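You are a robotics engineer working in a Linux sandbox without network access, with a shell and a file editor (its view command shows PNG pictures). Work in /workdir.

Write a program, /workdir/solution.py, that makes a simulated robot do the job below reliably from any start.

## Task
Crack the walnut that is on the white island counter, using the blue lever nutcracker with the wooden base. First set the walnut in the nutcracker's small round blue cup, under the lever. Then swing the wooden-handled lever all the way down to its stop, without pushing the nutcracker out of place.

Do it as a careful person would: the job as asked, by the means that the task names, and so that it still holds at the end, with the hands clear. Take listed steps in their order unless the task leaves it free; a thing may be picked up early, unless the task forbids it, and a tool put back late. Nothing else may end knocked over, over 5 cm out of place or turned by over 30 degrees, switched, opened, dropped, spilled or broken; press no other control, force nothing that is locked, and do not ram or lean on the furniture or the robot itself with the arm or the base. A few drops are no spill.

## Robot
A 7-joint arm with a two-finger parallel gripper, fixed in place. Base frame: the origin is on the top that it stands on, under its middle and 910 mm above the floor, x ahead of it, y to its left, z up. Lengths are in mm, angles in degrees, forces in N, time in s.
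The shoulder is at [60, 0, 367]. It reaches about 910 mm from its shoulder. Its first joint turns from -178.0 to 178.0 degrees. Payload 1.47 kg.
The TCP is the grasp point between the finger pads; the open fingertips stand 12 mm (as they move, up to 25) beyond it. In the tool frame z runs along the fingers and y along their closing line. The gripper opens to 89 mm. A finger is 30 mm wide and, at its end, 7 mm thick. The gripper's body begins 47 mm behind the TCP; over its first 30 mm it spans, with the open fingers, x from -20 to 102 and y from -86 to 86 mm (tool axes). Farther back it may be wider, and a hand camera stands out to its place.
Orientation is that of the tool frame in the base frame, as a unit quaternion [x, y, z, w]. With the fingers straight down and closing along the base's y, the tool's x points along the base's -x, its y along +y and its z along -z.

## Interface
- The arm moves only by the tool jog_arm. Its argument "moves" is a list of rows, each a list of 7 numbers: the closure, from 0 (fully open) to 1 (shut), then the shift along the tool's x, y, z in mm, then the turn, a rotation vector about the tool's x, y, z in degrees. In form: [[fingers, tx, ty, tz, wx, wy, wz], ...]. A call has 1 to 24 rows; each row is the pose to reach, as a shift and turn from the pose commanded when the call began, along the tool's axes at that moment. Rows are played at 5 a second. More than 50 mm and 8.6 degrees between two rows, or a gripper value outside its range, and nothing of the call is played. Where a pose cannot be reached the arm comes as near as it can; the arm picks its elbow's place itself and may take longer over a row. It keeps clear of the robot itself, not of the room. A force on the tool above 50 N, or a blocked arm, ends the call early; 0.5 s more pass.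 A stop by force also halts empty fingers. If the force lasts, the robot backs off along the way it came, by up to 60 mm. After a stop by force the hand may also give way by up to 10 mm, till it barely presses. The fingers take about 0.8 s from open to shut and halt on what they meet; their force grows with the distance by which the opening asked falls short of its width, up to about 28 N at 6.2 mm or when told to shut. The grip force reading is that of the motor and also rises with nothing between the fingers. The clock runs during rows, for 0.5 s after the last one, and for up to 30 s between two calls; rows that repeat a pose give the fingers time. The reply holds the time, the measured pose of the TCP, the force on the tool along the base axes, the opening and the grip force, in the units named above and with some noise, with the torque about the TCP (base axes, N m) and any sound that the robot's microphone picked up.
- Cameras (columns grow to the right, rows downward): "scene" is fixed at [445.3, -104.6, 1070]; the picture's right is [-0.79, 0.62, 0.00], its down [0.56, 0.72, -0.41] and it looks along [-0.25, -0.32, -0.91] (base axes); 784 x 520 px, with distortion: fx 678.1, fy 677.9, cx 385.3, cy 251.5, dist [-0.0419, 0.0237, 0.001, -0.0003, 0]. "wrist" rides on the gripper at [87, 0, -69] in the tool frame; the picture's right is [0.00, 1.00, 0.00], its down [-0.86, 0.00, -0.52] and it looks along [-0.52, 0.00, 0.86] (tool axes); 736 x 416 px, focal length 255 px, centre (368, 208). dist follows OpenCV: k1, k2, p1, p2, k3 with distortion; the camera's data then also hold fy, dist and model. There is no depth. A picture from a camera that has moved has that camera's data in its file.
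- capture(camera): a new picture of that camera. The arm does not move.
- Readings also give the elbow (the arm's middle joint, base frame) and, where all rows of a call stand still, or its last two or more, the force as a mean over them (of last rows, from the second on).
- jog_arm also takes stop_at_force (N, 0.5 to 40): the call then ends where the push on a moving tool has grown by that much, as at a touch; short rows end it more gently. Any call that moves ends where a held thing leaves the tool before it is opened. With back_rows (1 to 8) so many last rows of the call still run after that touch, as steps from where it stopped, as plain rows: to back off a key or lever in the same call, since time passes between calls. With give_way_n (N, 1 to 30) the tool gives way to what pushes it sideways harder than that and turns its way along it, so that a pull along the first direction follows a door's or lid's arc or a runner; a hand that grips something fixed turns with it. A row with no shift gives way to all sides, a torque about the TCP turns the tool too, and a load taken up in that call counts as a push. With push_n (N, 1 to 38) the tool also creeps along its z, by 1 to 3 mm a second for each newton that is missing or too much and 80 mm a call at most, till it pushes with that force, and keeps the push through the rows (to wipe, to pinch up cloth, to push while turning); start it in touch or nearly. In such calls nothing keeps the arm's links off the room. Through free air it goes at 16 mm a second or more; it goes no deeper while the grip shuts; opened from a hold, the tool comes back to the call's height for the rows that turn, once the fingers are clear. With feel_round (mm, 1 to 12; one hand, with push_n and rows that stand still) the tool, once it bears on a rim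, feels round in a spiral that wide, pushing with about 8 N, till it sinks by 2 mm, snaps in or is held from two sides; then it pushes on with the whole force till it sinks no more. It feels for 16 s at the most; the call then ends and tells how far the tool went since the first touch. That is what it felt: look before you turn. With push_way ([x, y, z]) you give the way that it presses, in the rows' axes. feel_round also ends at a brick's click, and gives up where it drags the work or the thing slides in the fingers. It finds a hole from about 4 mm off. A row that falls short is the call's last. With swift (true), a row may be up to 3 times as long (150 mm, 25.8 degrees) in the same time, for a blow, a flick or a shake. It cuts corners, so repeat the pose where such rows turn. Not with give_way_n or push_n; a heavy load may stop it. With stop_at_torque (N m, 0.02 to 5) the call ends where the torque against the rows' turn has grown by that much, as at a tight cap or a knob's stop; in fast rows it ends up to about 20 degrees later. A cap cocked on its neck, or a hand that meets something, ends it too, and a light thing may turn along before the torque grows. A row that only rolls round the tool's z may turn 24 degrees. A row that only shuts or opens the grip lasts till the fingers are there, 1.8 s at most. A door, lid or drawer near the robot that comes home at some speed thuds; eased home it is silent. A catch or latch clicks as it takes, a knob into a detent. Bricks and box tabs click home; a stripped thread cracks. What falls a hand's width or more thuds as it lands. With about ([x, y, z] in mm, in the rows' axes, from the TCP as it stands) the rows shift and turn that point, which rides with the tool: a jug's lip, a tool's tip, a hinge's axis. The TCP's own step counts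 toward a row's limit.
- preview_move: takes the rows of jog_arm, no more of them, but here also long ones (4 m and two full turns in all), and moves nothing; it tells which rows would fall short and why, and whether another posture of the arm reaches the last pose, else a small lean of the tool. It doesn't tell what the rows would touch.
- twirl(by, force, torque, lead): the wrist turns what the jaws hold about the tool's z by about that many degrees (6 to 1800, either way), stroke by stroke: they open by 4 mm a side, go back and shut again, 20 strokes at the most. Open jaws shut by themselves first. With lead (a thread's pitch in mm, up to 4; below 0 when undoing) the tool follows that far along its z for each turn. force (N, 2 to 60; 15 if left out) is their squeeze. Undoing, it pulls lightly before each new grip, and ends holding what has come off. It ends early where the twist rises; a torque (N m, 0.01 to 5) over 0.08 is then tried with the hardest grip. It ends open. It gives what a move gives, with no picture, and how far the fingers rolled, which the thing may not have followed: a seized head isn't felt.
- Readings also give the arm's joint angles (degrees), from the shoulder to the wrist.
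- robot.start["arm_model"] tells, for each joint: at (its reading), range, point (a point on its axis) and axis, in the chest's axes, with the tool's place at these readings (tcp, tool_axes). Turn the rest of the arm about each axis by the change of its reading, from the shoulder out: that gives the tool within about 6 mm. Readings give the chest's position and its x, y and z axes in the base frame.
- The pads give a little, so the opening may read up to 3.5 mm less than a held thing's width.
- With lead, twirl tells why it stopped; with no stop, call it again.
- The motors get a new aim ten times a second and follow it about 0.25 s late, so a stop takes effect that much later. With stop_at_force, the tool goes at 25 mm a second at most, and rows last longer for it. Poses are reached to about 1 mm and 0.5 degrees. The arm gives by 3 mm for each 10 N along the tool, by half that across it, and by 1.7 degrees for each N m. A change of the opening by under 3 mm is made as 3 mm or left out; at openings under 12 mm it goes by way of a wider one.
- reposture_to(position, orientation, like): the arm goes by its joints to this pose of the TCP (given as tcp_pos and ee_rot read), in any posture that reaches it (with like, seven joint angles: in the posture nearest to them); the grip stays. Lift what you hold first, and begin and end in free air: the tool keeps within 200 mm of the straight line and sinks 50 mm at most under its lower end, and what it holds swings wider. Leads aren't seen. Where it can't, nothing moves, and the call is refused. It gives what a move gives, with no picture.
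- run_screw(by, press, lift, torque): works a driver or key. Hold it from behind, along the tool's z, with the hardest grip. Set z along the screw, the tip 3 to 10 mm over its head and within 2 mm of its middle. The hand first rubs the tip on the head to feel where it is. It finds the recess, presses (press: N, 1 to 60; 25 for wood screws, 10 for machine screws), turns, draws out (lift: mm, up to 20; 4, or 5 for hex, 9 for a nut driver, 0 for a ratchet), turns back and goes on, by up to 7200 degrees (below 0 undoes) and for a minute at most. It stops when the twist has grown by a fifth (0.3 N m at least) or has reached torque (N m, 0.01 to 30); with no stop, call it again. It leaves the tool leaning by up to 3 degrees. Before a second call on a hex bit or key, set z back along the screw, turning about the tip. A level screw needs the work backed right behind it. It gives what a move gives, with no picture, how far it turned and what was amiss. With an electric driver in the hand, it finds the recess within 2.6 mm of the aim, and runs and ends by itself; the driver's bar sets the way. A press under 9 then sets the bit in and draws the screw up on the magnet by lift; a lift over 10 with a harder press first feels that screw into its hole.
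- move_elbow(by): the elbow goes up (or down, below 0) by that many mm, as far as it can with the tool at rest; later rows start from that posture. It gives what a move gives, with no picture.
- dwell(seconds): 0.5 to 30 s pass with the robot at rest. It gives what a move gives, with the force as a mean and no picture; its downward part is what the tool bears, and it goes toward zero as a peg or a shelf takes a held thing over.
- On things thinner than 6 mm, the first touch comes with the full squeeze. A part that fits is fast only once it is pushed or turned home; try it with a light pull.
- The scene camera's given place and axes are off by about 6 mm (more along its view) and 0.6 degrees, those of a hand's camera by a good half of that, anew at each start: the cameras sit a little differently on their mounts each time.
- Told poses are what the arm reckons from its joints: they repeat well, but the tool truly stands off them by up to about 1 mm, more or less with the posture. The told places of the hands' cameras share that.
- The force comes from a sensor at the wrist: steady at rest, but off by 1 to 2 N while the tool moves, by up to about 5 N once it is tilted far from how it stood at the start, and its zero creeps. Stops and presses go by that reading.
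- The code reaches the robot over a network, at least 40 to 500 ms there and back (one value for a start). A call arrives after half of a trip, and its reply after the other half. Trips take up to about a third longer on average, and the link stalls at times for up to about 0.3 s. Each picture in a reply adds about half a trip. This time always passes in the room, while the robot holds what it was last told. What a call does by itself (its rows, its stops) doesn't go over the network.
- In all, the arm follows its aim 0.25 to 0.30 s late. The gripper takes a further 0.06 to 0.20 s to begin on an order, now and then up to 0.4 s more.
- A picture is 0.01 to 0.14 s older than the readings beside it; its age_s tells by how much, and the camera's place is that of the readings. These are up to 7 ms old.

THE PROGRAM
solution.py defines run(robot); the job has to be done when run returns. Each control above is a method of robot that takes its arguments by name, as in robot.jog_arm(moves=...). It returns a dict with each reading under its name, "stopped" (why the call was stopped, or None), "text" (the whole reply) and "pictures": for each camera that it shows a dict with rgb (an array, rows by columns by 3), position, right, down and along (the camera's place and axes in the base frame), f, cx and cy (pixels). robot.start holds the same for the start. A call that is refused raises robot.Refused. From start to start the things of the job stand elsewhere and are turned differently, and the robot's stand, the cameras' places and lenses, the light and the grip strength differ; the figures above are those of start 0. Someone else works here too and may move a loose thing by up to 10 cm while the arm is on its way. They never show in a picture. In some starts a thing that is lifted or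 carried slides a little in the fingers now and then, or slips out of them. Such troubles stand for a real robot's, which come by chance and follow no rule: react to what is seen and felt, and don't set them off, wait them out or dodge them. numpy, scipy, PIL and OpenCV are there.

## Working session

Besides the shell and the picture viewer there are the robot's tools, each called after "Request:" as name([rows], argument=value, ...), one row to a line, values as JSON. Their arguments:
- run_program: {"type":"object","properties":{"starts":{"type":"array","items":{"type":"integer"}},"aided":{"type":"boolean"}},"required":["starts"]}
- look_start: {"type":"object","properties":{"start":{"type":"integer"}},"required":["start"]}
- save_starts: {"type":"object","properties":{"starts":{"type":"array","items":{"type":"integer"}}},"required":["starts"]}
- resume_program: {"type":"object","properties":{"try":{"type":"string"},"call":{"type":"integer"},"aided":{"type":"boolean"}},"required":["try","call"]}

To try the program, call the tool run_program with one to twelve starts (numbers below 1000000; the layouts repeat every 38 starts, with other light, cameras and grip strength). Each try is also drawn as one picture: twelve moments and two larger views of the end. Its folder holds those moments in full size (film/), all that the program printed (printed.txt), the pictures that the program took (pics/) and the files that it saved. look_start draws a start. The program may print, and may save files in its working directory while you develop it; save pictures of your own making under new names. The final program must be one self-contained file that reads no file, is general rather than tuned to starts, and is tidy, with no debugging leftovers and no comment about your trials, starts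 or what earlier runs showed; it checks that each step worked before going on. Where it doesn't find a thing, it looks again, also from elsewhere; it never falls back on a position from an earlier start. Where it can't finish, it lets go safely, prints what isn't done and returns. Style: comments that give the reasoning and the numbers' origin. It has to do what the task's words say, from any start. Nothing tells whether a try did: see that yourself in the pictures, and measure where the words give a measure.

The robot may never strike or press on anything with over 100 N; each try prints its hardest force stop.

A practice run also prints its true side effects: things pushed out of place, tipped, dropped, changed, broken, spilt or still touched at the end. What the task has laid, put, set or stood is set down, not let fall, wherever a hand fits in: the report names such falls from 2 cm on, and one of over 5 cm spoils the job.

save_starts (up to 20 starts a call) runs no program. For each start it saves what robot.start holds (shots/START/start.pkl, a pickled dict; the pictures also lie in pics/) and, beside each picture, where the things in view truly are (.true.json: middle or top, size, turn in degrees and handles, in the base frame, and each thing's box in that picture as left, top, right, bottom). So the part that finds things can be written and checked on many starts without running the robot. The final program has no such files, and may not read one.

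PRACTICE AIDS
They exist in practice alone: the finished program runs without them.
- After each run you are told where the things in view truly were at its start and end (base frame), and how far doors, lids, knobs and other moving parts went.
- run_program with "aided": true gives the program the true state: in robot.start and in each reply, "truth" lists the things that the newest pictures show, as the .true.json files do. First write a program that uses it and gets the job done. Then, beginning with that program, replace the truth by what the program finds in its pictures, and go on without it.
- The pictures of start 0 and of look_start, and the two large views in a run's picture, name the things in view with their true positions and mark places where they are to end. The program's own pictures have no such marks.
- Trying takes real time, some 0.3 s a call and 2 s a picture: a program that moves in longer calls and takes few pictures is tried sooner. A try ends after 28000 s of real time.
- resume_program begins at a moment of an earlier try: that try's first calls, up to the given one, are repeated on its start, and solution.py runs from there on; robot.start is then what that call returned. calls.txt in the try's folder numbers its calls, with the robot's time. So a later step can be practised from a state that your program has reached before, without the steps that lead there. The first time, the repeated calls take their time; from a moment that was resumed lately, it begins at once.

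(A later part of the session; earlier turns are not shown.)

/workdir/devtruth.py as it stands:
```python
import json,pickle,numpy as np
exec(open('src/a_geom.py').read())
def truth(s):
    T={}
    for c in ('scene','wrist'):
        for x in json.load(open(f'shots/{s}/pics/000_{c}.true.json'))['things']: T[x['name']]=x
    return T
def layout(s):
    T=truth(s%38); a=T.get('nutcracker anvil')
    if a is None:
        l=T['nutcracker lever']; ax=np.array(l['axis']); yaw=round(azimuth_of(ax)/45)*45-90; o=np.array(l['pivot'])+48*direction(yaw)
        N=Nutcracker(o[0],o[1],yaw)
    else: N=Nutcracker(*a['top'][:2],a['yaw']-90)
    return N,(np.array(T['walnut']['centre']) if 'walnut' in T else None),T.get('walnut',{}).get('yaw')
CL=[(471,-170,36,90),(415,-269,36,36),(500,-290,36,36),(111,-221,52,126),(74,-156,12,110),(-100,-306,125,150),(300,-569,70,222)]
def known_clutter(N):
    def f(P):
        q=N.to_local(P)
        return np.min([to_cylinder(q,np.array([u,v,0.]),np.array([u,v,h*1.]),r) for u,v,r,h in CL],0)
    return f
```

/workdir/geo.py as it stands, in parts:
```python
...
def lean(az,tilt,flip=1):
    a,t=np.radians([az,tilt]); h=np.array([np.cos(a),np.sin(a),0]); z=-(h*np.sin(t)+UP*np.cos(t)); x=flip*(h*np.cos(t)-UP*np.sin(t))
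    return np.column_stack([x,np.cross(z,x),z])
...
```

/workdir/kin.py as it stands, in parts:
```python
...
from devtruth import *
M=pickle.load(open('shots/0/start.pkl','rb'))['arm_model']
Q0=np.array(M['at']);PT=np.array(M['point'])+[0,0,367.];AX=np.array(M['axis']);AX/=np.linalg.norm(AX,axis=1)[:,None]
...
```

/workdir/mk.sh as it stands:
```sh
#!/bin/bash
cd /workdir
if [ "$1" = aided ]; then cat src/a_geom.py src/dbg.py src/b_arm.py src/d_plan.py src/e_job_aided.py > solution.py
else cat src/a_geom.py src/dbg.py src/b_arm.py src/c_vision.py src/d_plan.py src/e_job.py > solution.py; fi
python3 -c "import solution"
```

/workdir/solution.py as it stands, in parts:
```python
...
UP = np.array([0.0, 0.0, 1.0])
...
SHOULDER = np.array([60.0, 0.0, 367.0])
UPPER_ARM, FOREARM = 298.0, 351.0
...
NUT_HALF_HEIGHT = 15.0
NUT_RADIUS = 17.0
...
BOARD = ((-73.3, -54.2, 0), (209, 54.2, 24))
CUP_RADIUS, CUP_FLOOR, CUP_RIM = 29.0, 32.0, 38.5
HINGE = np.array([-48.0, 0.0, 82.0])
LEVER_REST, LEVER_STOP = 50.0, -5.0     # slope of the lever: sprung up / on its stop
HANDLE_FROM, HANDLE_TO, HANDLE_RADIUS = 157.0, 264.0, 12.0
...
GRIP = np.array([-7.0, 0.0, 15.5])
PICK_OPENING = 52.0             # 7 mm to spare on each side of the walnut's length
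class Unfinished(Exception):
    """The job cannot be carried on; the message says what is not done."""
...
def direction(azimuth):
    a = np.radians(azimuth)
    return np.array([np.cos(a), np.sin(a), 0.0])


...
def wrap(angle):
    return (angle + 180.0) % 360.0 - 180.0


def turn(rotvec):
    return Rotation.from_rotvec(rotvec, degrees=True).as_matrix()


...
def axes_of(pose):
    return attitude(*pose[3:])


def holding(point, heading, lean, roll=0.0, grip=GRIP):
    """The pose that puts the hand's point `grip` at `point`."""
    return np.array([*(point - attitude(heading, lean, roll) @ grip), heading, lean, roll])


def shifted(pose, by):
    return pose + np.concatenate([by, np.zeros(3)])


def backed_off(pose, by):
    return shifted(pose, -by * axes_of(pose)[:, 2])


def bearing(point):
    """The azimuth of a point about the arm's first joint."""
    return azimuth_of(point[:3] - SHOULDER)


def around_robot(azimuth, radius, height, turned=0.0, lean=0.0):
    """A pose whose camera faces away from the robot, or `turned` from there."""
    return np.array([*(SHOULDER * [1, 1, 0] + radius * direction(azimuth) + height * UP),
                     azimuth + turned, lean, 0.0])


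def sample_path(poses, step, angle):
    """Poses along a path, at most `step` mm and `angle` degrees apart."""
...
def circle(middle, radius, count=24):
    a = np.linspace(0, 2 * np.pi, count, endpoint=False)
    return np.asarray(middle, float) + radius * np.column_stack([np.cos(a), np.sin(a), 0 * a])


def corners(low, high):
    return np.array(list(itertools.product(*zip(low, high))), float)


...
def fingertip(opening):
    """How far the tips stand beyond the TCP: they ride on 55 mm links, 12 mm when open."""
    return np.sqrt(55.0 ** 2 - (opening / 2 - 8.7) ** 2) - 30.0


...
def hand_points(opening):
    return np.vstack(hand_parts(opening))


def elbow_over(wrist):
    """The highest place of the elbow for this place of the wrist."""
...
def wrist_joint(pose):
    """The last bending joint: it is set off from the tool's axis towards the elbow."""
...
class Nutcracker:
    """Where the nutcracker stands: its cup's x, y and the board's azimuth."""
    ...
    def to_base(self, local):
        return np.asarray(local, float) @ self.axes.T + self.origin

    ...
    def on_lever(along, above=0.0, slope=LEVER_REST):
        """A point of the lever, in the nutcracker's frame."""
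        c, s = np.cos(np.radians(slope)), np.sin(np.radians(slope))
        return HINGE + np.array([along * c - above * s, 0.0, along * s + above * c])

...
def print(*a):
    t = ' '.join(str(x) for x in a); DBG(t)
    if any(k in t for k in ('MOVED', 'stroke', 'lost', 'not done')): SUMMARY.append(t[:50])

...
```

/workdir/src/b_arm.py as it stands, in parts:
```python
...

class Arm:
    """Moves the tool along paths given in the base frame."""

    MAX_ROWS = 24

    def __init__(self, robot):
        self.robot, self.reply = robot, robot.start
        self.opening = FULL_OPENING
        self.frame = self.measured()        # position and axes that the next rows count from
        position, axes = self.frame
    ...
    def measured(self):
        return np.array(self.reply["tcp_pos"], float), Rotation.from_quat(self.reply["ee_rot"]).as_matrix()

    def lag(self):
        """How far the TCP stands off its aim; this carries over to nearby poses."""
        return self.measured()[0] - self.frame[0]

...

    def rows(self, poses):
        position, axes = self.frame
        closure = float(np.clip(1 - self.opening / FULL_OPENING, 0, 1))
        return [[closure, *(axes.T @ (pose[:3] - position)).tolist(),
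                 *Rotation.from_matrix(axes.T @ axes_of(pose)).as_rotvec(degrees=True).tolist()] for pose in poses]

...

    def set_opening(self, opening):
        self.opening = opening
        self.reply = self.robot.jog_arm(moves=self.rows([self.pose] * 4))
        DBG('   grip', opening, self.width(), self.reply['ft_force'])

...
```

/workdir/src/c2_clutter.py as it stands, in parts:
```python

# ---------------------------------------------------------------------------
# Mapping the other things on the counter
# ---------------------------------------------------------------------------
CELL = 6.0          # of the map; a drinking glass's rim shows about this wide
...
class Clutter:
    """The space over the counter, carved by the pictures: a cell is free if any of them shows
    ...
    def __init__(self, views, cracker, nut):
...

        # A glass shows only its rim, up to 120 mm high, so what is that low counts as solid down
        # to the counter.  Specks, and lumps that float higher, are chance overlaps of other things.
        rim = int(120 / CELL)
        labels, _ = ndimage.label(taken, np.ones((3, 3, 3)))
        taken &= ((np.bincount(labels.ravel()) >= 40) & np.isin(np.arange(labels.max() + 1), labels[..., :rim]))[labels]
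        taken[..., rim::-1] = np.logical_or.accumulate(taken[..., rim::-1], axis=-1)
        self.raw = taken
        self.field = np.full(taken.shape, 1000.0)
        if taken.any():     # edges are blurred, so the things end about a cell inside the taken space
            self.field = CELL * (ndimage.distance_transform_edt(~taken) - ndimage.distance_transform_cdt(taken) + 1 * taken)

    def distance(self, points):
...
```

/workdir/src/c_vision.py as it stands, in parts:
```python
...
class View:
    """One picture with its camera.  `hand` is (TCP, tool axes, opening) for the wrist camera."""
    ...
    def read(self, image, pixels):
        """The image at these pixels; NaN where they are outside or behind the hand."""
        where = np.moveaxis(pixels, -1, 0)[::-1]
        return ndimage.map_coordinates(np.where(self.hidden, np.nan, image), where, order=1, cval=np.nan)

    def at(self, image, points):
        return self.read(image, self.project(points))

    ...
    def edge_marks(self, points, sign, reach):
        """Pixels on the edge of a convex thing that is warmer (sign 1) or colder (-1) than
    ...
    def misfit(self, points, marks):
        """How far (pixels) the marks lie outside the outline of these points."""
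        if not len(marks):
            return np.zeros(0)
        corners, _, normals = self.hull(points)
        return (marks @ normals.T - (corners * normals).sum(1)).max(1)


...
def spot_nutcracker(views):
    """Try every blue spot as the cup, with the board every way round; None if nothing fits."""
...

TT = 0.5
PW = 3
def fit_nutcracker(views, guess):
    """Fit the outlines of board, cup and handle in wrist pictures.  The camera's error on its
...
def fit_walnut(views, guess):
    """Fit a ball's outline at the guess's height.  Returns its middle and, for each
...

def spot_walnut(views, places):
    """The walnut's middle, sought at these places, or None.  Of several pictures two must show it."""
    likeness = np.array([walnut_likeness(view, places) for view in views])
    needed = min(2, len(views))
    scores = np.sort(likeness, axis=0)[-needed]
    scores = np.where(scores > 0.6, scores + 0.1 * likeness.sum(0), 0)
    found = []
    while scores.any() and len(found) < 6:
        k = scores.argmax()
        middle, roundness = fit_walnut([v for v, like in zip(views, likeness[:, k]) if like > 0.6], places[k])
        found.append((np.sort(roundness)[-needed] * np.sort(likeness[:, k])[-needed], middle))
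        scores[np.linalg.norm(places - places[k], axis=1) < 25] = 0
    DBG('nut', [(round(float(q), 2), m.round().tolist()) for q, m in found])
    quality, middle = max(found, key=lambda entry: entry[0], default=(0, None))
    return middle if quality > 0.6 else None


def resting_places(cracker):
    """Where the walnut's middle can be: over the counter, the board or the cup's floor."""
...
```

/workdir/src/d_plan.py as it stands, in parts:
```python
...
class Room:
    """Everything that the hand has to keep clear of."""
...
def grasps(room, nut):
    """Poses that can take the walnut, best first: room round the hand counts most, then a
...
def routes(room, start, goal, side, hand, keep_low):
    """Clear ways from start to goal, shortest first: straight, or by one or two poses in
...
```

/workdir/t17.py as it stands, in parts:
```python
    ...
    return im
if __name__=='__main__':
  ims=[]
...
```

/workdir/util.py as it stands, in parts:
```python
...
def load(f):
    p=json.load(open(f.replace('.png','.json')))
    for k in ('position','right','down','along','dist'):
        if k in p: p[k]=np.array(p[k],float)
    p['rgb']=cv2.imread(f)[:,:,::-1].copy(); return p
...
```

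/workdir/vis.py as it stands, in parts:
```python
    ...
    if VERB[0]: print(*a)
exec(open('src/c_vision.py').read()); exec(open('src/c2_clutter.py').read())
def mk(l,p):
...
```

View /tmp/sheet.png

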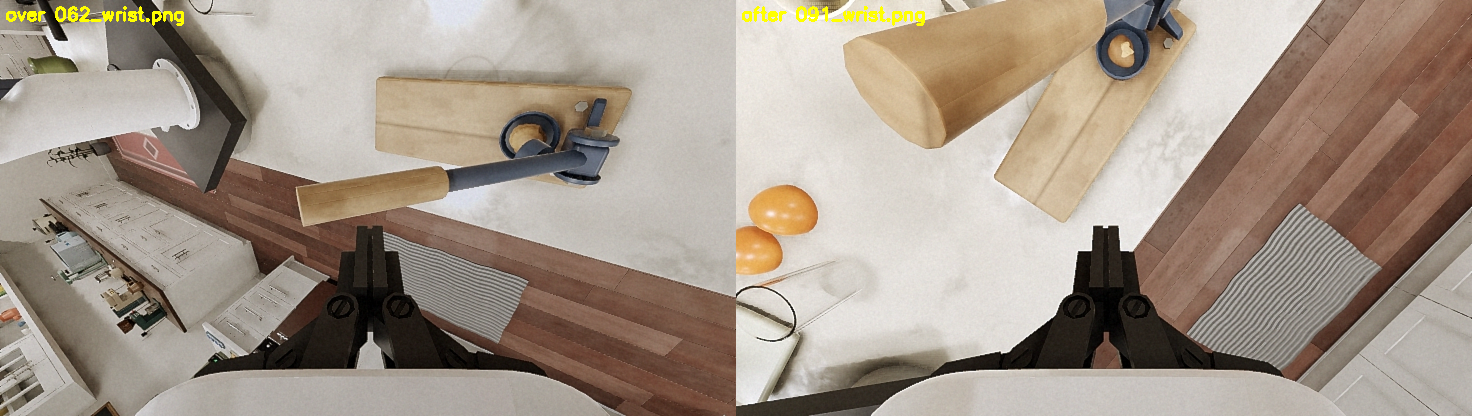

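```bash
cd /workdir && python3 - <<'E'
s=open('src/b_arm.py').read()
s=s.replace('''class Arm:
''','''class Kinematics:
    """The arm follows a path with the least motion of its joints, so where its elbow ends up
    depends on the whole way.  This plays a way through beforehand."""

    def __init__(self, start):
        model, chest, axes = start["arm_model"], np.array(start["chest position"]), np.array(start["chest axes"])
        self.at = np.array(model["at"])
        self.low, self.high = (np.array(model["range"]) + [4, -4]).T       # joints ease off before their ends
        self.points, self.tcp = chest + np.array(model["point"]) @ axes, chest + np.array(model["tcp"]) @ axes
        self.axes, self.tool = np.array(model["axis"]) @ axes, (np.array(model["tool_axes"]) @ axes).T

    def forward(self, joints):
        """TCP, tool axes, and a point on each joint's axis with that axis."""
        rotation, shift, points, axes = np.eye(3), np.zeros(3), [], []
        for point, axis, turned in zip(self.points, self.axes, turn(self.axes * (joints - self.at)[:, None])):
            points.append(rotation @ point + shift)
            axes.append(rotation @ axis)
            rotation, shift = rotation @ turned, points[-1] - rotation @ turned @ point
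        return rotation @ self.tcp + shift, rotation @ self.tool, np.array(points), np.array(axes)

    def play(self, joints, poses):
        """The joint angles after this way; None if it is out of reach, or if the elbow sinks
        more than 80 mm under its highest place and so swings out over the counter."""
        joints = np.array(joints, float)
        for pose in sample_path(poses, 20, 4):
            for _ in range(6):
                tcp, tool, points, axes = self.forward(joints)
                error = np.concatenate([(pose[:3] - tcp) / 1000,        # metres and radians
                                        Rotation.from_matrix(axes_of(pose) @ tool.T).as_rotvec()])
                if np.abs(error).max() < 0.001:
                    break
                jacobian = np.vstack([np.cross(axes, tcp - points).T / 1000, axes.T])
                step = np.degrees(np.linalg.pinv(jacobian) @ error)
                free = ~((joints <= self.low) & (step < 0) | (joints >= self.high) & (step > 0))
                step = np.degrees(np.linalg.pinv(jacobian * free) @ error)
                joints = np.clip(joints + step * min(1, 15 / np.abs(step).max()), self.low, self.high)
            else:
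                return None
            if points[3, 2] < elbow_over(points[5])[2] - 80:
                return None
        return joints


class Arm:
''')
s=s.replace('''    def rows(self, poses):''','''    def joints(self):
        return self.reply["joint angles"]

    def rows(self, poses):''')
s=s.replace('''    def set_opening(''','''    def swing(self, pose):
        """Go to a high pose on an arc round the robot."""
        a, b = (np.array([bearing(p), np.linalg.norm((p[:3] - SHOULDER)[:2]), p[2], p[3] - bearing(p), p[4]])
                for p in (self.pose, pose))
        steps = 1 + int(abs(b - a)[0] / 20)
        return self.follow([around_robot(*between) for between in np.linspace(a, b, steps + 1)[1:]], step=45, angle=8)

    def set_opening(''')
open('src/b_arm.py','w').write(s)

s=open('src/c_vision.py').read()
a=s.index("TT = 0.5"); b=s.index("# ---------------------------------------------------------------------------\n# Finding the walnut")
s=s[:a]+'''def fit_nutcracker(views, guess, mount=None):
    """Fit the outlines of board, cup and handle.  The camera's error on its mount is the same
    in all pictures, so it is fitted too, unless given.  Returns the nutcracker (None if the
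    outlines do not match) and that error."""
    ring = circle(0 * UP, 1)[:, [2, 0, 1]] @ turn([0, LEVER_REST, 0])
    parts = [(1, corners(np.add(BOARD[0], 2 * UP), BOARD[1])),      # rounded underneath
             (-1, np.vstack([circle(BOARD[1][2] * UP, CUP_RADIUS - 2, 48), circle(CUP_RIM * UP, CUP_RADIUS, 48)])),
             (1, np.vstack([HANDLE_RADIUS * ring + Nutcracker.on_lever(d) for d in (HANDLE_FROM, HANDLE_TO)]))]
    start = state = np.concatenate([guess.place, np.zeros(6) if mount is None else mount])
    # The mount's spread is the data sheet's, taken as a third of that because neighbouring marks err alike.
    spread = np.array([100, 100, 10, 2, 2.5, 4.5, 0.25, 0.25, 0.25]) / (3 if mount is None else [3] * 3 + [300] * 6)

    def pairs(state):
        cracker = Nutcracker(*state[:3])
        for view in views:
            view.mount(state[3:])
            for sign, part in parts:
                yield view, sign, cracker.to_base(part)

    def misfits(state):
        return np.concatenate([view.misfit(part, m) for (view, _, part), m in zip(pairs(state), marks)])

    for reach in (14, 8, 4, 4):
        marks = [view.edge_marks(part, sign, reach) for view, sign, part in pairs(state)]
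        state = least_squares(lambda s: np.concatenate([misfits(s), (s - start) / spread]), state,
                              loss="soft_l1", f_scale=0.7).x
    close = np.abs(misfits(state)) < 1.5
    DBG('fit', state.round(2), len(close), close.mean().round(2))
    return (Nutcracker(*state[:3]) if close.sum() >= max(25 * len(views), len(close) / 2) else None), state[3:]


def cup_is_filled(view, cracker):
    """Whether a good part of the cup's middle shows brown instead of blue; the ram may hide half."""
    spots = cracker.to_base(np.vstack([circle(CUP_RIM * UP, r, 8) for r in (5, 11)]))
    DBG('filled', (view.at(view.warmth, spots) > 0.1).mean())
    return (view.at(view.warmth, spots) > 0.1).mean() > 0.25


'''+s[b:]
s=s.replace("(3 if mount is None else [3] * 3 + [300] * 6)","np.repeat([3, 3 if mount is None else 300], [3, 6])")
s=s.replace('''def spot_walnut(views, places):
    """The walnut's middle, sought at these places, or None.  Of several pictures two must show it."""''','''def spot_walnut(views, places, least=0.4):
    """The walnut's middle, sought at these places, or None.  Of several pictures two must show
    it.  In full view it matches to 0.85 or more, other round brown things to 0.6."""''')
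s=s.replace("quality > 0.6 else","quality > least else")
open('src/c_vision.py','w').write(s)

s=open('src/c2_clutter.py').read()
s=s.replace('''        self.field = np.full(taken.shape, 1000.0)
        if taken.any():     # edges are blurred, so the things end about a cell inside the taken space
            self.field = CELL * (ndimage.distance_transform_edt(~taken) - ndimage.distance_transform_cdt(taken) + 1 * taken)
''','''        self.field = np.full(taken.shape, 1000.0)
        if taken.any():     # outlines are blurred, so things end half a cell inside the taken space
            self.field = CELL * (ndimage.distance_transform_edt(~taken) - ndimage.distance_transform_cdt(taken) + taken + 0.5)
''')
open('src/c2_clutter.py','w').write(s)
E
cat > src/e_job.py <<'E'


# ---------------------------------------------------------------------------
# The job
# ---------------------------------------------------------------------------

# Survey poses: azimuth from the nutcracker's, radius, turn from the arm's heading, lean.  The
# first five look in towards the robot, the others outwards, so that nothing hides in all of them.
SURVEY = [(a, 400, 0, 15) for a in (-60, -30, 0, 30, 60)] + [(a, 280, -160, 10) for a in (54, 18, -18, -54)]
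SURVEY_HEIGHT = 400.0           # 100 mm over the raised handle
SQUEEZE = 15.0                  # an opening far enough under the walnut's width for the full grip
OVER_RIM = 62.0                 # the walnut's middle on its way in: 8 mm of air under it
PRESS_AT = 235.0                # along the lever: 30 mm from the handle's end


def lifted(grasp):
    return shifted(backed_off(grasp, 45), 5 * UP)


def at_cup(cracker, side, back=0.0):
    """The walnut held over the cup, or `back` before it.  Lean, heading and roll bring the
    hand in under the lever with the camera passing beside it."""
    point = cracker.origin + back * direction(cracker.yaw + side * 14) + OVER_RIM * UP
    return holding(point, cracker.facing + side * 14, 68, side * 15)


def on_handle(cracker, side, slope, follow, above=0.0):
    """The shut fingertips across the handle, leaning by the share `follow` of the lever's slope."""
    point = cracker.to_base(cracker.on_lever(PRESS_AT, HANDLE_RADIUS + above, slope))
    return holding(point, cracker.facing, -follow * max(slope, 0), -90 * side, fingertip(0) * UP)


class Job:
    def __init__(self, robot):
        self.robot, self.arm, self.kinematics = robot, Arm(robot), Kinematics(robot.start)
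        self.mount = np.zeros(6)    # the wrist camera's error
        self.room = None
        self.side = 0               # 0 while the hand is up, clear of everything
        self.blocked = []           # grasps that ran into something

    # Looking

    def look(self):
        view = View(self.robot.capture(camera="wrist")["pictures"]["wrist"], (*self.arm.measured(), self.arm.width()))
        view.mount(self.mount)
        LOG(self, view)
        return view

    def look_from(self, poses):
        return [self.look() for pose in poses if abs(pose[3] - wrap(pose[3])) < 1e9 and self.arm.swing(pose)]

    def go_home(self):
        home = around_robot(bearing(self.arm.pose), 400, 420)
        self.arm.swing(home)
        self.arm.reposture(home)

    def survey(self):
        """Find the nutcracker, the walnut and what else stands round them; returns the walnut."""
        self.go_home()
        ahead = bearing(self.room.cracker.origin if self.room else self.arm.pose)
        cracker, views = None, []
        for offset in (0, -35, 35, -70, 70, -105, 105):
            rise = 80 if views else 0       # a second round looks from higher up as well
            if not self.arm.swing(around_robot(ahead + offset, 400, SURVEY_HEIGHT + 60, lean=15)):
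                continue
            guess = spot_nutcracker([self.look()]) or cracker
            if guess is None:
                continue
            middle = ahead + offset if views else bearing(guess.origin)
            poses = [around_robot(middle + a, r, SURVEY_HEIGHT + rise, turned, lean) for a, r, turned, lean in SURVEY]
            views = [self.look() for pose in poses if self.arm.swing(pose)]
            self.go_home()
            cracker, mount = fit_nutcracker(views, spot_nutcracker(views) or guess)
            nut = spot_walnut(views, resting_places(cracker)) if cracker else None
            if nut is not None:
                self.mount, self.room = mount, Room(cracker, Clutter(views, cracker, nut).distance)
                return nut
        raise Unfinished("the walnut was not found" if cracker else "the nutcracker was not found")

    def walnut_near(self, expected):
        """Where a new picture shows the walnut: as expected, or clearly somewhere near; else None."""
        views, places = [self.look()], resting_places(self.room.cracker)
        away = np.linalg.norm((places - expected)[:, :2], axis=1)
        nut = spot_walnut(views, places[away < 12])
        return nut if nut is not None else spot_walnut(views, places[away < 130], least=0.7)

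    # Moving

    def ways(self, start, joints, goal, side, opening, then=(), carrying=False):
        """Clear routes that the arm can follow, each with the joint angles after `then`."""
        for way in itertools.islice(routes(self.room, start, goal, side, hand_points(opening)[::2], carrying), 20):
            end = self.kinematics.play(joints, [start, *way, *then])
            if end is not None:
                yield way, end

    def travel(self, goal, then=(), carrying=False):
        """Go to the goal in such a way that the poses `then` can follow."""
        arm = self.arm
        for way, _ in self.ways(arm.pose, arm.joints(), goal, self.side, arm.width(), then, carrying):
            if arm.can_follow([*way, *then]):
                return arm.follow(way, step=25 if carrying else 35)
        return False

    def withdraw(self):
        """Bring the hand up, clear of everything."""
        if self.side:
            if not any(self.travel(around_robot(bearing(self.arm.pose), r, 400, self.side * 80)) for r in (580, 480)):
                raise Unfinished("the hand has no clear way up")
            self.side = 0
            self.go_home()

    def stretch_out(self):
        """From far out the elbow stays on top as the hand comes down."""
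        if not self.side:
            self.arm.swing(around_robot(bearing(self.arm.pose), 580, 400))

    # The walnut

    def holds_walnut(self):
        return self.arm.opening == SQUEEZE and 25 < self.arm.width() < 42

    def approach(self, nut):
        """Go to 100 mm before the best grasp from which the walnut can also be brought to the cup."""
        arm, cracker = self.arm, self.room.cracker
        options = [g for g in grasps(self.room, nut) if all(np.abs(g - bad).max() > 12 for bad in self.blocked)][:20]
        for _ in range(2):
            self.stretch_out()
            for grasp in options:
                side = np.sign(grasp[3] - bearing(nut))
                if self.side == -side:
                    continue
                then = [grasp, lifted(grasp)]
                for way, joints in itertools.islice(
                        self.ways(arm.pose, arm.joints(), backed_off(grasp, 100), side, PICK_OPENING, then), 2):
                    onward = self.ways(lifted(grasp), joints, at_cup(cracker, side, 130), side, 2 * NUT_RADIUS,
                                       [at_cup(cracker, side)], carrying=True)
                    if any(onward) and arm.can_follow([*way, *then]):
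                        self.side = side
                        return grasp if arm.follow(way) else None
            if not self.side:
                break
            self.withdraw()
        raise Unfinished("the hand cannot get at the walnut where it lies")

    def pick(self, nut):
        """Try to take the walnut.  If that fails, returns where it is seen now, or None."""
        arm = self.arm
        arm.set_opening(PICK_OPENING)
        grasp = self.approach(nut)
        if grasp is None:
            return None
        for next_stop in (35, 0):
            seen = self.walnut_near(nut)
            if seen is None or np.linalg.norm(seen - nut) > 8:
                break
            grasp, nut = shifted(grasp, seen - nut), seen
            if not arm.follow([shifted(backed_off(grasp, next_stop), -arm.lag())], step=10, stop_at_force=5):
                self.blocked.append(grasp)
                break
        else:
            arm.set_opening(SQUEEZE)
            if self.holds_walnut():
                arm.follow([lifted(grasp)], step=15)
            if self.holds_walnut():
                return None
            arm.set_opening(PICK_OPENING)
        arm.follow([backed_off(grasp, 100)], step=20)
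        return self.walnut_near(nut)

    def set_down(self, floor):
        """Lower the held walnut until it or a finger touches, let go and draw the fingers away."""
        arm = self.arm
        height = (arm.pose[:3] + axes_of(arm.pose) @ GRIP)[2] - (floor + NUT_HALF_HEIGHT)
        arm.follow([shifted(arm.pose, -(height + 3) * UP)], step=2, stop_at_force=4)
        arm.follow([shifted(arm.pose, 1.5 * UP)])       # takes the load off the fingers
        arm.set_opening(arm.width() + 9)
        arm.follow([shifted(arm.pose, 8 * UP), shifted(backed_off(arm.pose, 50), 8 * UP)], step=8)

    def place(self):
        """Bring the held walnut to the cup.  Returns where it is seen afterwards, or None."""
        arm, side, cracker = self.arm, self.side, self.room.cracker
        before = at_cup(cracker, side, 130)
        if self.travel(before, [at_cup(cracker, side)], carrying=True) and self.holds_walnut():
            cracker, _ = fit_nutcracker([self.look()], cracker, self.mount)
            if cracker and arm.follow([at_cup(cracker, side, 45)], step=20) and self.holds_walnut():
                if arm.follow([shifted(at_cup(cracker, side), -arm.lag())], step=10, stop_at_force=5):
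                    self.centre_over(cracker)
                    self.set_down(CUP_FLOOR)
                arm.follow([before], step=20)
                if not self.holds_walnut():
                    return self.walnut_near(cracker.origin)
        if self.holds_walnut():
            self.set_down(0)
        return None

    def centre_over(self, cracker):
        """The fingers centre the walnut sideways; how far out it sits in them is seen against the cup."""
        middle, [match] = fit_walnut([self.look()], cracker.origin + OVER_RIM * UP)
        ahead = direction(self.arm.pose[3])
        DBG('centre', (cracker.origin - middle).round(1), match)
        if match > 0.2:     # the fingers hide its sides
            self.arm.follow([shifted(self.arm.pose, ahead * np.clip((cracker.origin - middle) @ ahead, -8, 8))], step=4)

    # The lever

    def go_over_handle(self):
        """Returns the share of the lever's slope that the hand can follow within its reach."""
        cracker = self.room.cracker
        self.arm.set_opening(0)
        for _ in range(2):
            self.stretch_out()
            self.side = self.side or 1
            for follow in (0.6, 0.45, 0.3, 0.15):
                top, *stroke = [on_handle(cracker, self.side, slope, follow, above)
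                                for slope, above in ((LEVER_REST, 40), (35, 0), (15, 0), (LEVER_STOP - 2, 0))]
                if np.linalg.norm(wrist_joint(top) - SHOULDER) < UPPER_ARM + FOREARM - 20 and self.travel(top, stroke):
                    return follow
            self.withdraw()
        raise Unfinished("the walnut is in the cup, but the hand cannot get to the lever")

    def stroke(self, follow, most):
        """Push the lever down until it is on its stop or takes `most` N, and let it up again.
        True if it was on its stop."""
        arm, cracker = self.arm, self.room.cracker

        def pose(slope, above=0.0):
            return on_handle(cracker, self.side, slope, follow, above)

        def push():
            return arm.reply["ft_force"][2]

        # The ram meets the walnut at a slope of about 3 degrees.  From there on, arm and
        # lever yield so that the push grows by up to 11 N for each degree asked.
        slope, last = 8.0, LEVER_STOP - 1.5
        moving = arm.follow([pose(s) for s in np.linspace(LEVER_REST + 2, slope, 12)], step=20, loaded=True)
        while moving and push() < most and slope > last:
            slope = max(last, slope - min(3, (most + 5 - push()) / 11))
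            moving = arm.follow([pose(slope)] * 2, step=2.5 if slope > LEVER_STOP + 1 else 1.2, loaded=True)
        height = arm.measured()[0][2] - fingertip(0) - HANDLE_RADIUS - HINGE[2]
        reached, bearing_on = np.degrees(np.arcsin(height / PRESS_AT)), push() > 8
        DBG('stroke', slope, reached, push())
        arm.follow([pose(s) for s in np.linspace(reached + 2, LEVER_REST + 2, 14)] + [pose(LEVER_REST, 40)],
                   step=20, loaded=True)
        return bearing_on and reached < LEVER_STOP + 0.8

    def crack(self):
        """True once the lever has been on its stop with the walnut under it."""
        follow, cracker = self.go_over_handle(), self.room.cracker
        if not cup_is_filled(self.look(), cracker):
            return False
        # The shell breaks under the first stroke and collapses when the lever lets off, so it takes
        # a second one to reach the stop.  The pushes stay under the 50 N at which the arm gives up.
        if not any(self.stroke(follow, most) for most in (34, 34, 42, 42)):
            raise Unfinished("the walnut is in the cup, but the lever did not go down to its stop")
        view = self.look()
        after, _ = fit_nutcracker([view], cracker, self.mount)
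        if after is None or np.linalg.norm(after.origin - cracker.origin) > 20:
            print("The nutcracker is not seen in its old place.")
            return True
        return cup_is_filled(view, cracker)

    def do(self):
        nut = None
        for _ in range(12):
            if nut is None:
                self.withdraw()
                nut = self.survey()
            if np.linalg.norm((nut - self.room.cracker.origin)[:2]) > CUP_RADIUS / 2:
                nut = self.pick(nut)
                if self.holds_walnut():
                    nut = self.place()
            elif self.crack():
                return
            else:
                nut = None
        raise Unfinished("the walnut would not stay in the hand or the cup")

    def finish(self):
        if self.holds_walnut():
            self.set_down(0)
        self.withdraw()


def run(robot):
    job = Job(robot)
    try:
        job.do()
        print("The walnut is cracked: the lever has been down to its stop.")
    except (Unfinished, robot.Refused) as reason:
        print(f"Not done, the walnut is not cracked: {reason}.")
    try:
        job.finish()
    except (Unfinished, robot.Refused) as reason:
        print(f"The hand stays where it is: {reason}.")
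E
python3 - <<'E'
s=open('/workdir/src/e_job.py').read()
a=s.index("    def look_from"); b=s.index("    def go_home")
open('/workdir/src/e_job.py','w').write(s[:a]+s[b:])
E
cat > src/dbg.py <<'E'


def DBG(*a):
    with open('dbg.txt', 'a') as f:
        f.write(' '.join(map(str, a)) + '\n')


_LOG = []
def LOG(job, view):
    import json, sys
    tag = sys._getframe(2).f_code.co_name
    _LOG.append(dict(tag=tag, tcp=list(job.arm.reply['tcp_pos']), rot=list(job.arm.reply['ee_rot']), width=job.arm.width(), mount=list(job.mount)))
    DBG('## look', len(_LOG) - 1, tag, job.arm.reply['clock'])
    json.dump(_LOG, open('log.json', 'w'))
E
sed -i 's/src\/c_vision.py src\/d_plan.py/src\/c_vision.py src\/c2_clutter.py src\/d_plan.py/' mk.sh && ./mk.sh && wc -l solution.py
cat > t18.py <<'E'
import sys,time,pickle,numpy as np,solution as S
from solution import *
from devtruth import layout,known_clutter
S.DBG=lambda *a:None
st=pickle.load(open('shots/0/start.pkl','rb')); K=Kinematics(st)
class A:
    def __init__(s,b):
        s.pose=around_robot(b,400,420); s.q=np.array([b,-15.3,0,117.5,0,78,0.]); s.opening=52; s.log=[]
    def joints(s): return s.q
    def width(s): return s.opening
    def set_opening(s,o): s.opening=o
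    def can_follow(s,p): return True
    def follow(s,p,**k):
        q=K.play(s.q,[s.pose,*p])
        if q is None: s.log.append('X'); return False
        s.q,s.pose=q,p[-1]; s.log.append('%d(z%d J3 %d J7 %d)'%(len(p),max(x[2] for x in p),q[2],q[6])); return True
    def swing(s,p): return s.follow([p])
    def reposture(s,p): s.pose=p; s.q=np.array([bearing(p),-15.3,0,117.5,0,78,0.]); s.log.append('R')
def trial(s,w=None):
    N,w0,_=layout(s); N=Nutcracker(*N.place); w=w0 if w is None else w
    if w is None: return
    j=Job.__new__(Job); j.arm=A(bearing(N.origin)-54); j.kinematics=K; j.side=0; j.blocked=[]; j.room=Room(N,known_clutter(N))
    t=time.time()
    try:
        g=j.approach(w); j.arm.log.append('[g %d %d]'%(g[3]-bearing(w),g[4])); j.arm.follow([g,lifted(g)]); j.arm.opening=34
        ok=j.travel(at_cup(N,j.side,130),[at_cup(N,j.side)],True); j.arm.follow([at_cup(N,j.side),at_cup(N,j.side,130)])
        f=j.go_over_handle(); j.arm.log.append('f%.2f'%f); j.withdraw()
    except Unfinished as e: j.arm.log.append('FAIL '+str(e))
    print(s,w[:2].round(),'%.0fs'%(time.time()-t),' '.join(j.arm.log[1:]),flush=True)
if __name__=='__main__':
    for s in range(int(sys.argv[1]),38,2): trial(s)
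E
export OMP_NUM_THREADS=1; (timeout 550 python3 t18.py 0 > /tmp/o0 2>&1 & timeout 550 python3 t18.py 1 > /tmp/o1 2>&1; wait); cat /tmp/o0 /tmp/o1 | sort -n | cut -c1-200
```

```text
1125 solution.py
0 [ 141. -199.] 12s 3(z400 J3 -1 J7 171) [g -89 55] 2(z60 J3 -19 J7 168) 1(z74 J3 -4 J7 171) 2(z74 J3 -4 J7 170) 3(z400 J3 -2 J7 88) f0.60 1(z400 J3 -1 J7 79) 1(z420 J3 0 J7 0) R
1 [ 212. -308.] 7s 3(z400 J3 20 J7 -157) [g 80 55] 2(z60 J3 23 J7 -159) 1(z74 J3 5 J7 -170) 2(z74 J3 5 J7 -170) 3(z400 J3 -1 J7 -91) f0.60 1(z400 J3 -3 J7 -80) 1(z420 J3 -4 J7 1) R
2 [ 120. -211.] 7s 3(z400 J3 11 J7 -167) [g 90 55] 2(z60 J3 18 J7 -167) 2(z74 J3 5 J7 -171) 2(z74 J3 5 J7 -171) 3(z400 J3 -1 J7 -91) f0.60 1(z400 J3 -3 J7 -80) 1(z420 J3 -3 J7 0) R
3 [  93. -196.] 6s 3(z400 J3 11 J7 -166) [g 110 55] 2(z60 J3 13 J7 -168) 2(z74 J3 5 J7 -171) 2(z74 J3 5 J7 -171) 3(z400 J3 -1 J7 -91) f0.60 1(z400 J3 -3 J7 -80) 1(z420 J3 -3 J7 0) R
4 [  77. -159.] 6s 3(z400 J3 32 J7 -158) [g 140 55] 2(z60 J3 31 J7 -157) 1(z74 J3 13 J7 -171) 2(z74 J3 13 J7 -171) 3(z400 J3 7 J7 -90) f0.45 1(z400 J3 6 J7 -78) 1(z420 J3 4 J7 -1) R
5 [ 248. -212.] 8s 3(z400 J3 23 J7 -160) [g 80 55] 2(z60 J3 26 J7 -162) 2(z74 J3 5 J7 -170) 2(z74 J3 5 J7 -170) 3(z400 J3 -1 J7 -91) f0.60 1(z400 J3 -3 J7 -80) 1(z420 J3 -4 J7 0) R
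6 [ 155. -276.] 5s 3(z400 J3 15 J7 -163) [g 80 55] 2(z60 J3 19 J7 -165) 1(z74 J3 13 J7 -171) 2(z74 J3 13 J7 -170) 3(z400 J3 6 J7 -89) f0.45 1(z400 J3 4 J7 -79) 1(z420 J3 2 J7 0) R
7 [ 163. -277.] 7s 3(z400 J3 16 J7 -162) [g 80 55] 2(z60 J3 19 J7 -165) 2(z74 J3 5 J7 -171) 2(z74 J3 5 J7 -171) 3(z400 J3 -1 J7 -91) f0.60 1(z400 J3 -3 J7 -80) 1(z420 J3 -3 J7 0) R
8 [ 143. -298.] 6s 3(z400 J3 14 J7 -161) [g 80 55] 2(z60 J3 18 J7 -164) 2(z74 J3 5 J7 -171) 2(z74 J3 5 J7 -171) 3(z400 J3 -1 J7 -91) f0.60 1(z400 J3 -3 J7 -80) 1(z420 J3 -3 J7 0) R
9 [ 240. -293.] 5s 3(z400 J3 22 J7 -156) [g 80 55] 2(z60 J3 25 J7 -158) 1(z74 J3 12 J7 -170) 2(z74 J3 13 J7 -170) 3(z400 J3 6 J7 -89) f0.45 1(z400 J3 4 J7 -79) 1(z420 J3 2 J7 0) R
10 [175.  -4.] 7s 3(z400 J3 38 J7 -157) [g 120 55] 2(z60 J3 36 J7 -155) 2(z130 J3 5 J7 -171) 2(z74 J3 5 J7 -171) 3(z400 J3 -1 J7 -91) f0.60 1(z400 J3 -3 J7 -80) 1(z420 J3 -3 J7 0) R
11 [228. -69.] 7s 3(z400 J3 33 J7 -156) [g 115 55] 2(z60 J3 33 J7 -155) 2(z74 J3 5 J7 -171) 2(z74 J3 5 J7 -171) 3(z400 J3 -1 J7 -91) f0.60 1(z400 J3 -3 J7 -80) 1(z420 J3 -3 J7 0) R
12 [168. -10.] 8s 3(z220 J3 27 J7 -164) [g 135 55] 2(z60 J3 26 J7 -163) 1(z74 J3 5 J7 -171) 2(z74 J3 5 J7 -170) 3(z400 J3 -1 J7 -91) f0.60 1(z400 J3 -3 J7 -80) 1(z420 J3 -4 J7 0) R
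13 [ 337. -171.] 5s 3(z400 J3 31 J7 -153) [g 80 55] 2(z60 J3 33 J7 -155) 1(z74 J3 13 J7 -171) 2(z74 J3 13 J7 -171) 3(z400 J3 6 J7 -89) f0.45 1(z400 J3 4 J7 -79) 1(z420 J3 2 J7 0) R
14 [  86. -158.] 6s 3(z400 J3 32 J7 -158) [g 135 55] 2(z60 J3 31 J7 -157) 1(z74 J3 13 J7 -171) 2(z74 J3 13 J7 -171) 3(z400 J3 7 J7 -90) f0.45 1(z400 J3 6 J7 -78) 1(z420 J3 4 J7 -1) R
15 [ 236. -377.] 6s 2(z400 J3 22 J7 -149) [g 80 55] 2(z60 J3 25 J7 -151) 1(z74 J3 5 J7 -171) 2(z74 J3 5 J7 -171) 3(z400 J3 -1 J7 -91) f0.60 1(z400 J3 -3 J7 -80) 1(z420 J3 -3 J7 0) R
16 [160. -21.] 14s 3(z220 J3 -19 J7 171) [g -215 65] 2(z51 J3 -18 J7 169) 2(z130 J3 -4 J7 170) 2(z74 J3 -4 J7 170) 3(z400 J3 -2 J7 88) f0.60 1(z400 J3 -1 J7 79) 1(z420 J3 0 J7 0) R
17 [ 258. -125.] 8s 3(z400 J3 28 J7 -158) [g 90 55] 2(z60 J3 30 J7 -159) 2(z74 J3 5 J7 -170) 2(z74 J3 5 J7 -170) 3(z400 J3 -1 J7 -91) f0.60 1(z400 J3 -3 J7 -80) 1(z420 J3 -4 J7 0) R
18 [ 187. -110.] 12s 3(z400 J3 -6 J7 171) [g -130 55] 2(z60 J3 -11 J7 170) 1(z74 J3 -4 J7 170) 2(z74 J3 -4 J7 170) 3(z400 J3 -2 J7 88) f0.60 1(z400 J3 -1 J7 79) 1(z420 J3 0 J7 0) R
19 [ 313. -183.] 5s 3(z400 J3 29 J7 -155) [g 80 55] 2(z60 J3 32 J7 -157) 1(z74 J3 13 J7 -171) 2(z74 J3 13 J7 -171) 3(z400 J3 6 J7 -89) f0.45 1(z400 J3 4 J7 -79) 1(z420 J3 2 J7 0) R
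20 [165. -42.] 5s 3(z400 J3 35 J7 -155) [g 150 65] 2(z51 J3 34 J7 -154) 1(z74 J3 12 J7 -170) 2(z74 J3 13 J7 -170) 3(z400 J3 6 J7 -89) f0.45 1(z400 J3 4 J7 -79) 1(z420 J3 2 J7 0) R
21 [  46. -193.] 6s 3(z400 J3 26 J7 -159) [g 125 55] 2(z60 J3 26 J7 -159) 1(z74 J3 19 J7 -170) 2(z74 J3 19 J7 -170) 2(z400 J3 17 J7 -87) f0.30 1(z400 J3 17 J7 -76) 1(z420 J3 14 J7 -3) R
22 [  27. -187.] 8s 3(z400 J3 -2 J7 170) [g -120 55] 2(z60 J3 -10 J7 169) 1(z74 J3 -9 J7 171) 2(z74 J3 -9 J7 170) 3(z400 J3 -7 J7 85) f0.45 1(z400 J3 -6 J7 78) 1(z420 J3 -4 J7 1) R
23 [ 284. -114.] 6s 3(z400 J3 30 J7 -159) [g 80 55] 2(z60 J3 33 J7 -161) 1(z74 J3 13 J7 -171) 2(z74 J3 13 J7 -170) 3(z400 J3 6 J7 -89) f0.45 1(z400 J3 4 J7 -79) 1(z420 J3 2 J7 0) R
24 [  86. -190.] 6s 3(z400 J3 11 J7 -167) [g 115 55] 2(z60 J3 13 J7 -168) 2(z74 J3 5 J7 -171) 2(z74 J3 5 J7 -171) 3(z400 J3 -1 J7 -91) f0.60 1(z400 J3 -3 J7 -80) 1(z420 J3 -3 J7 0) R
25 [159. -59.] 6s 3(z400 J3 35 J7 -156) [g 165 65] 2(z51 J3 34 J7 -155) 1(z74 J3 12 J7 -170) 2(z74 J3 13 J7 -170) 3(z400 J3 6 J7 -89) f0.45 1(z400 J3 4 J7 -79) 1(z420 J3 2 J7 0) R
26 [ 233. -112.] 7s 3(z400 J3 30 J7 -156) [g 115 55] 2(z60 J3 30 J7 -156) 1(z74 J3 5 J7 -171) 2(z74 J3 5 J7 -171) 3(z400 J3 -1 J7 -91) f0.60 1(z400 J3 -3 J7 -80) 1(z420 J3 -3 J7 0) R
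27 [ 203. -367.] 5s 2(z400 J3 19 J7 -153) [g 80 55] 2(z60 J3 22 J7 -155) 1(z74 J3 13 J7 -171) 2(z74 J3 13 J7 -171) 3(z400 J3 6 J7 -89) f0.45 1(z400 J3 4 J7 -79) 1(z420 J3 2 J7 0) R
28 [ 104. -243.] 7s 3(z400 J3 8 J7 -168) [g 80 55] 2(z60 J3 23 J7 -167) 2(z130 J3 5 J7 -170) 2(z74 J3 5 J7 -170) 3(z400 J3 -1 J7 -91) f0.60 1(z400 J3 -3 J7 -80) 1(z420 J3 -4 J7 1) R
29 [ 201. -247.] 6s 3(z400 J3 19 J7 -162) [g 80 55] 2(z60 J3 22 J7 -164) 1(z74 J3 13 J7 -171) 2(z74 J3 13 J7 -170) 3(z400 J3 6 J7 -89) f0.45 1(z400 J3 4 J7 -79) 1(z420 J3 2 J7 0) R
30 [ 304. -117.] 6s 3(z400 J3 31 J7 -157) [g 80 55] 2(z60 J3 34 J7 -159) 2(z74 J3 13 J7 -171) 2(z74 J3 13 J7 -171) 3(z400 J3 6 J7 -89) f0.45 1(z400 J3 4 J7 -79) 1(z420 J3 2 J7 0) R
31 [ 286. -148.] 7s 3(z400 J3 28 J7 -159) [g 80 55] 2(z60 J3 31 J7 -160) 2(z74 J3 5 J7 -170) 2(z74 J3 5 J7 -170) 3(z400 J3 -1 J7 -91) f0.60 1(z400 J3 -3 J7 -80) 1(z420 J3 -4 J7 0) R
32 [  93. -170.] 5s 3(z400 J3 14 J7 -167) [g 125 55] 2(z60 J3 15 J7 -167) 1(z74 J3 13 J7 -171) 2(z74 J3 13 J7 -170) 3(z400 J3 6 J7 -89) f0.45 1(z400 J3 4 J7 -79) 1(z420 J3 2 J7 0) R
33 [165. -24.] 19s 3(z400 J3 34 J7 -158) [g 150 60] 2(z56 J3 32 J7 -157) 1(z74 J3 5 J7 -171) 2(z74 J3 5 J7 -170) 3(z400 J3 -1 J7 -91) f0.60 1(z400 J3 -3 J7 -80) 1(z420 J3 -4 J7 0) R
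34 [  61. -191.] 6s 3(z400 J3 9 J7 -168) [g 120 55] 2(z60 J3 11 J7 -169) 2(z74 J3 5 J7 -170) 2(z74 J3 5 J7 -170) 3(z400 J3 -1 J7 -91) f0.60 1(z400 J3 -3 J7 -80) 1(z420 J3 -4 J7 0) R
35 [ 180. -193.] 6s 3(z400 J3 18 J7 -164) [g 90 55] 2(z60 J3 21 J7 -166) 1(z74 J3 13 J7 -171) 2(z74 J3 13 J7 -170) 3(z400 J3 6 J7 -89) f0.45 1(z400 J3 4 J7 -79) 1(z420 J3 2 J7 0) R
36 [ 229. -378.] 5s 2(z400 J3 22 J7 -150) [g 80 55] 2(z60 J3 24 J7 -151) 1(z74 J3 5 J7 -171) 2(z74 J3 5 J7 -171) 3(z400 J3 -1 J7 -91) f0.60 1(z400 J3 -3 J7 -80) 1(z420 J3 -3 J7 0) R
37 [ 180. -323.] 6s 3(z400 J3 18 J7 -157) [g 80 55] 2(z60 J3 21 J7 -160) 1(z74 J3 5 J7 -170) 2(z74 J3 5 J7 -170) 3(z400 J3 -1 J7 -91) f0.60 1(z400 J3 -3 J7 -80) 1(z420 J3 -4 J7 1) R
```

Request:
run_program(starts=[39])

```text
start 39: the program ran to its end; ended at 149 s after 81 calls; force stops 0; side effects: none; picture: runs/022_start39/film.png
truly, at the start (base frame, mm): walnut middle [212.0, -308.0, 15.0], turned 178.0 degrees; nutcracker anvil top [446.0, -403.0, 32.0], turned -135.0 degrees; nutcracker lever middle [406.0, -364.0, 204.0], turned to -0.0 degrees (shut 0.0, open 55.0)
truly, at the end (base frame, mm): nutcracker anvil top [446.0, -403.0, 32.0], turned -135.0 degrees; nutcracker lever middle [406.0, -364.0, 204.0], turned to -0.0 degrees (shut 0.0, open 55.0); nutcracker middle [398.0, -355.0, 51.0], turned -135.0 degrees; batter jug middle [518.0, -188.0, 63.0], turned -105.0 degrees
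truly, parts that move: nutcracker lever turns from 0 (shut) to 55 (open) degrees: -0 at the start, -0 to 55 on the way, -0 at the end; waffle iron lid turns from 0 (shut) to 102 (open) degrees: -0 at the start, -0 to -0 on the way, -0 at the end; citrus press lever turns from 0 (shut) to 55 (open) degrees: -0 at the start, -0 to -0 on the way, -0 at the end; napkin drawer slides from 0 (shut) to 316 (open) mm: 0 at the start, 0 to 0 on the way, 0 at the end; cookie mold drawer slides from 0 (shut) to 316 (open) mm: 0 at the start, 0 to 0 on the way, 0 at the end; waffle iron switch turns from 0 (shut) to 44 (open) degrees: -0 at the start, -0 to -0 on the way, -0 at the end
The walnut is cracked: the lever has been down to its stop.
```

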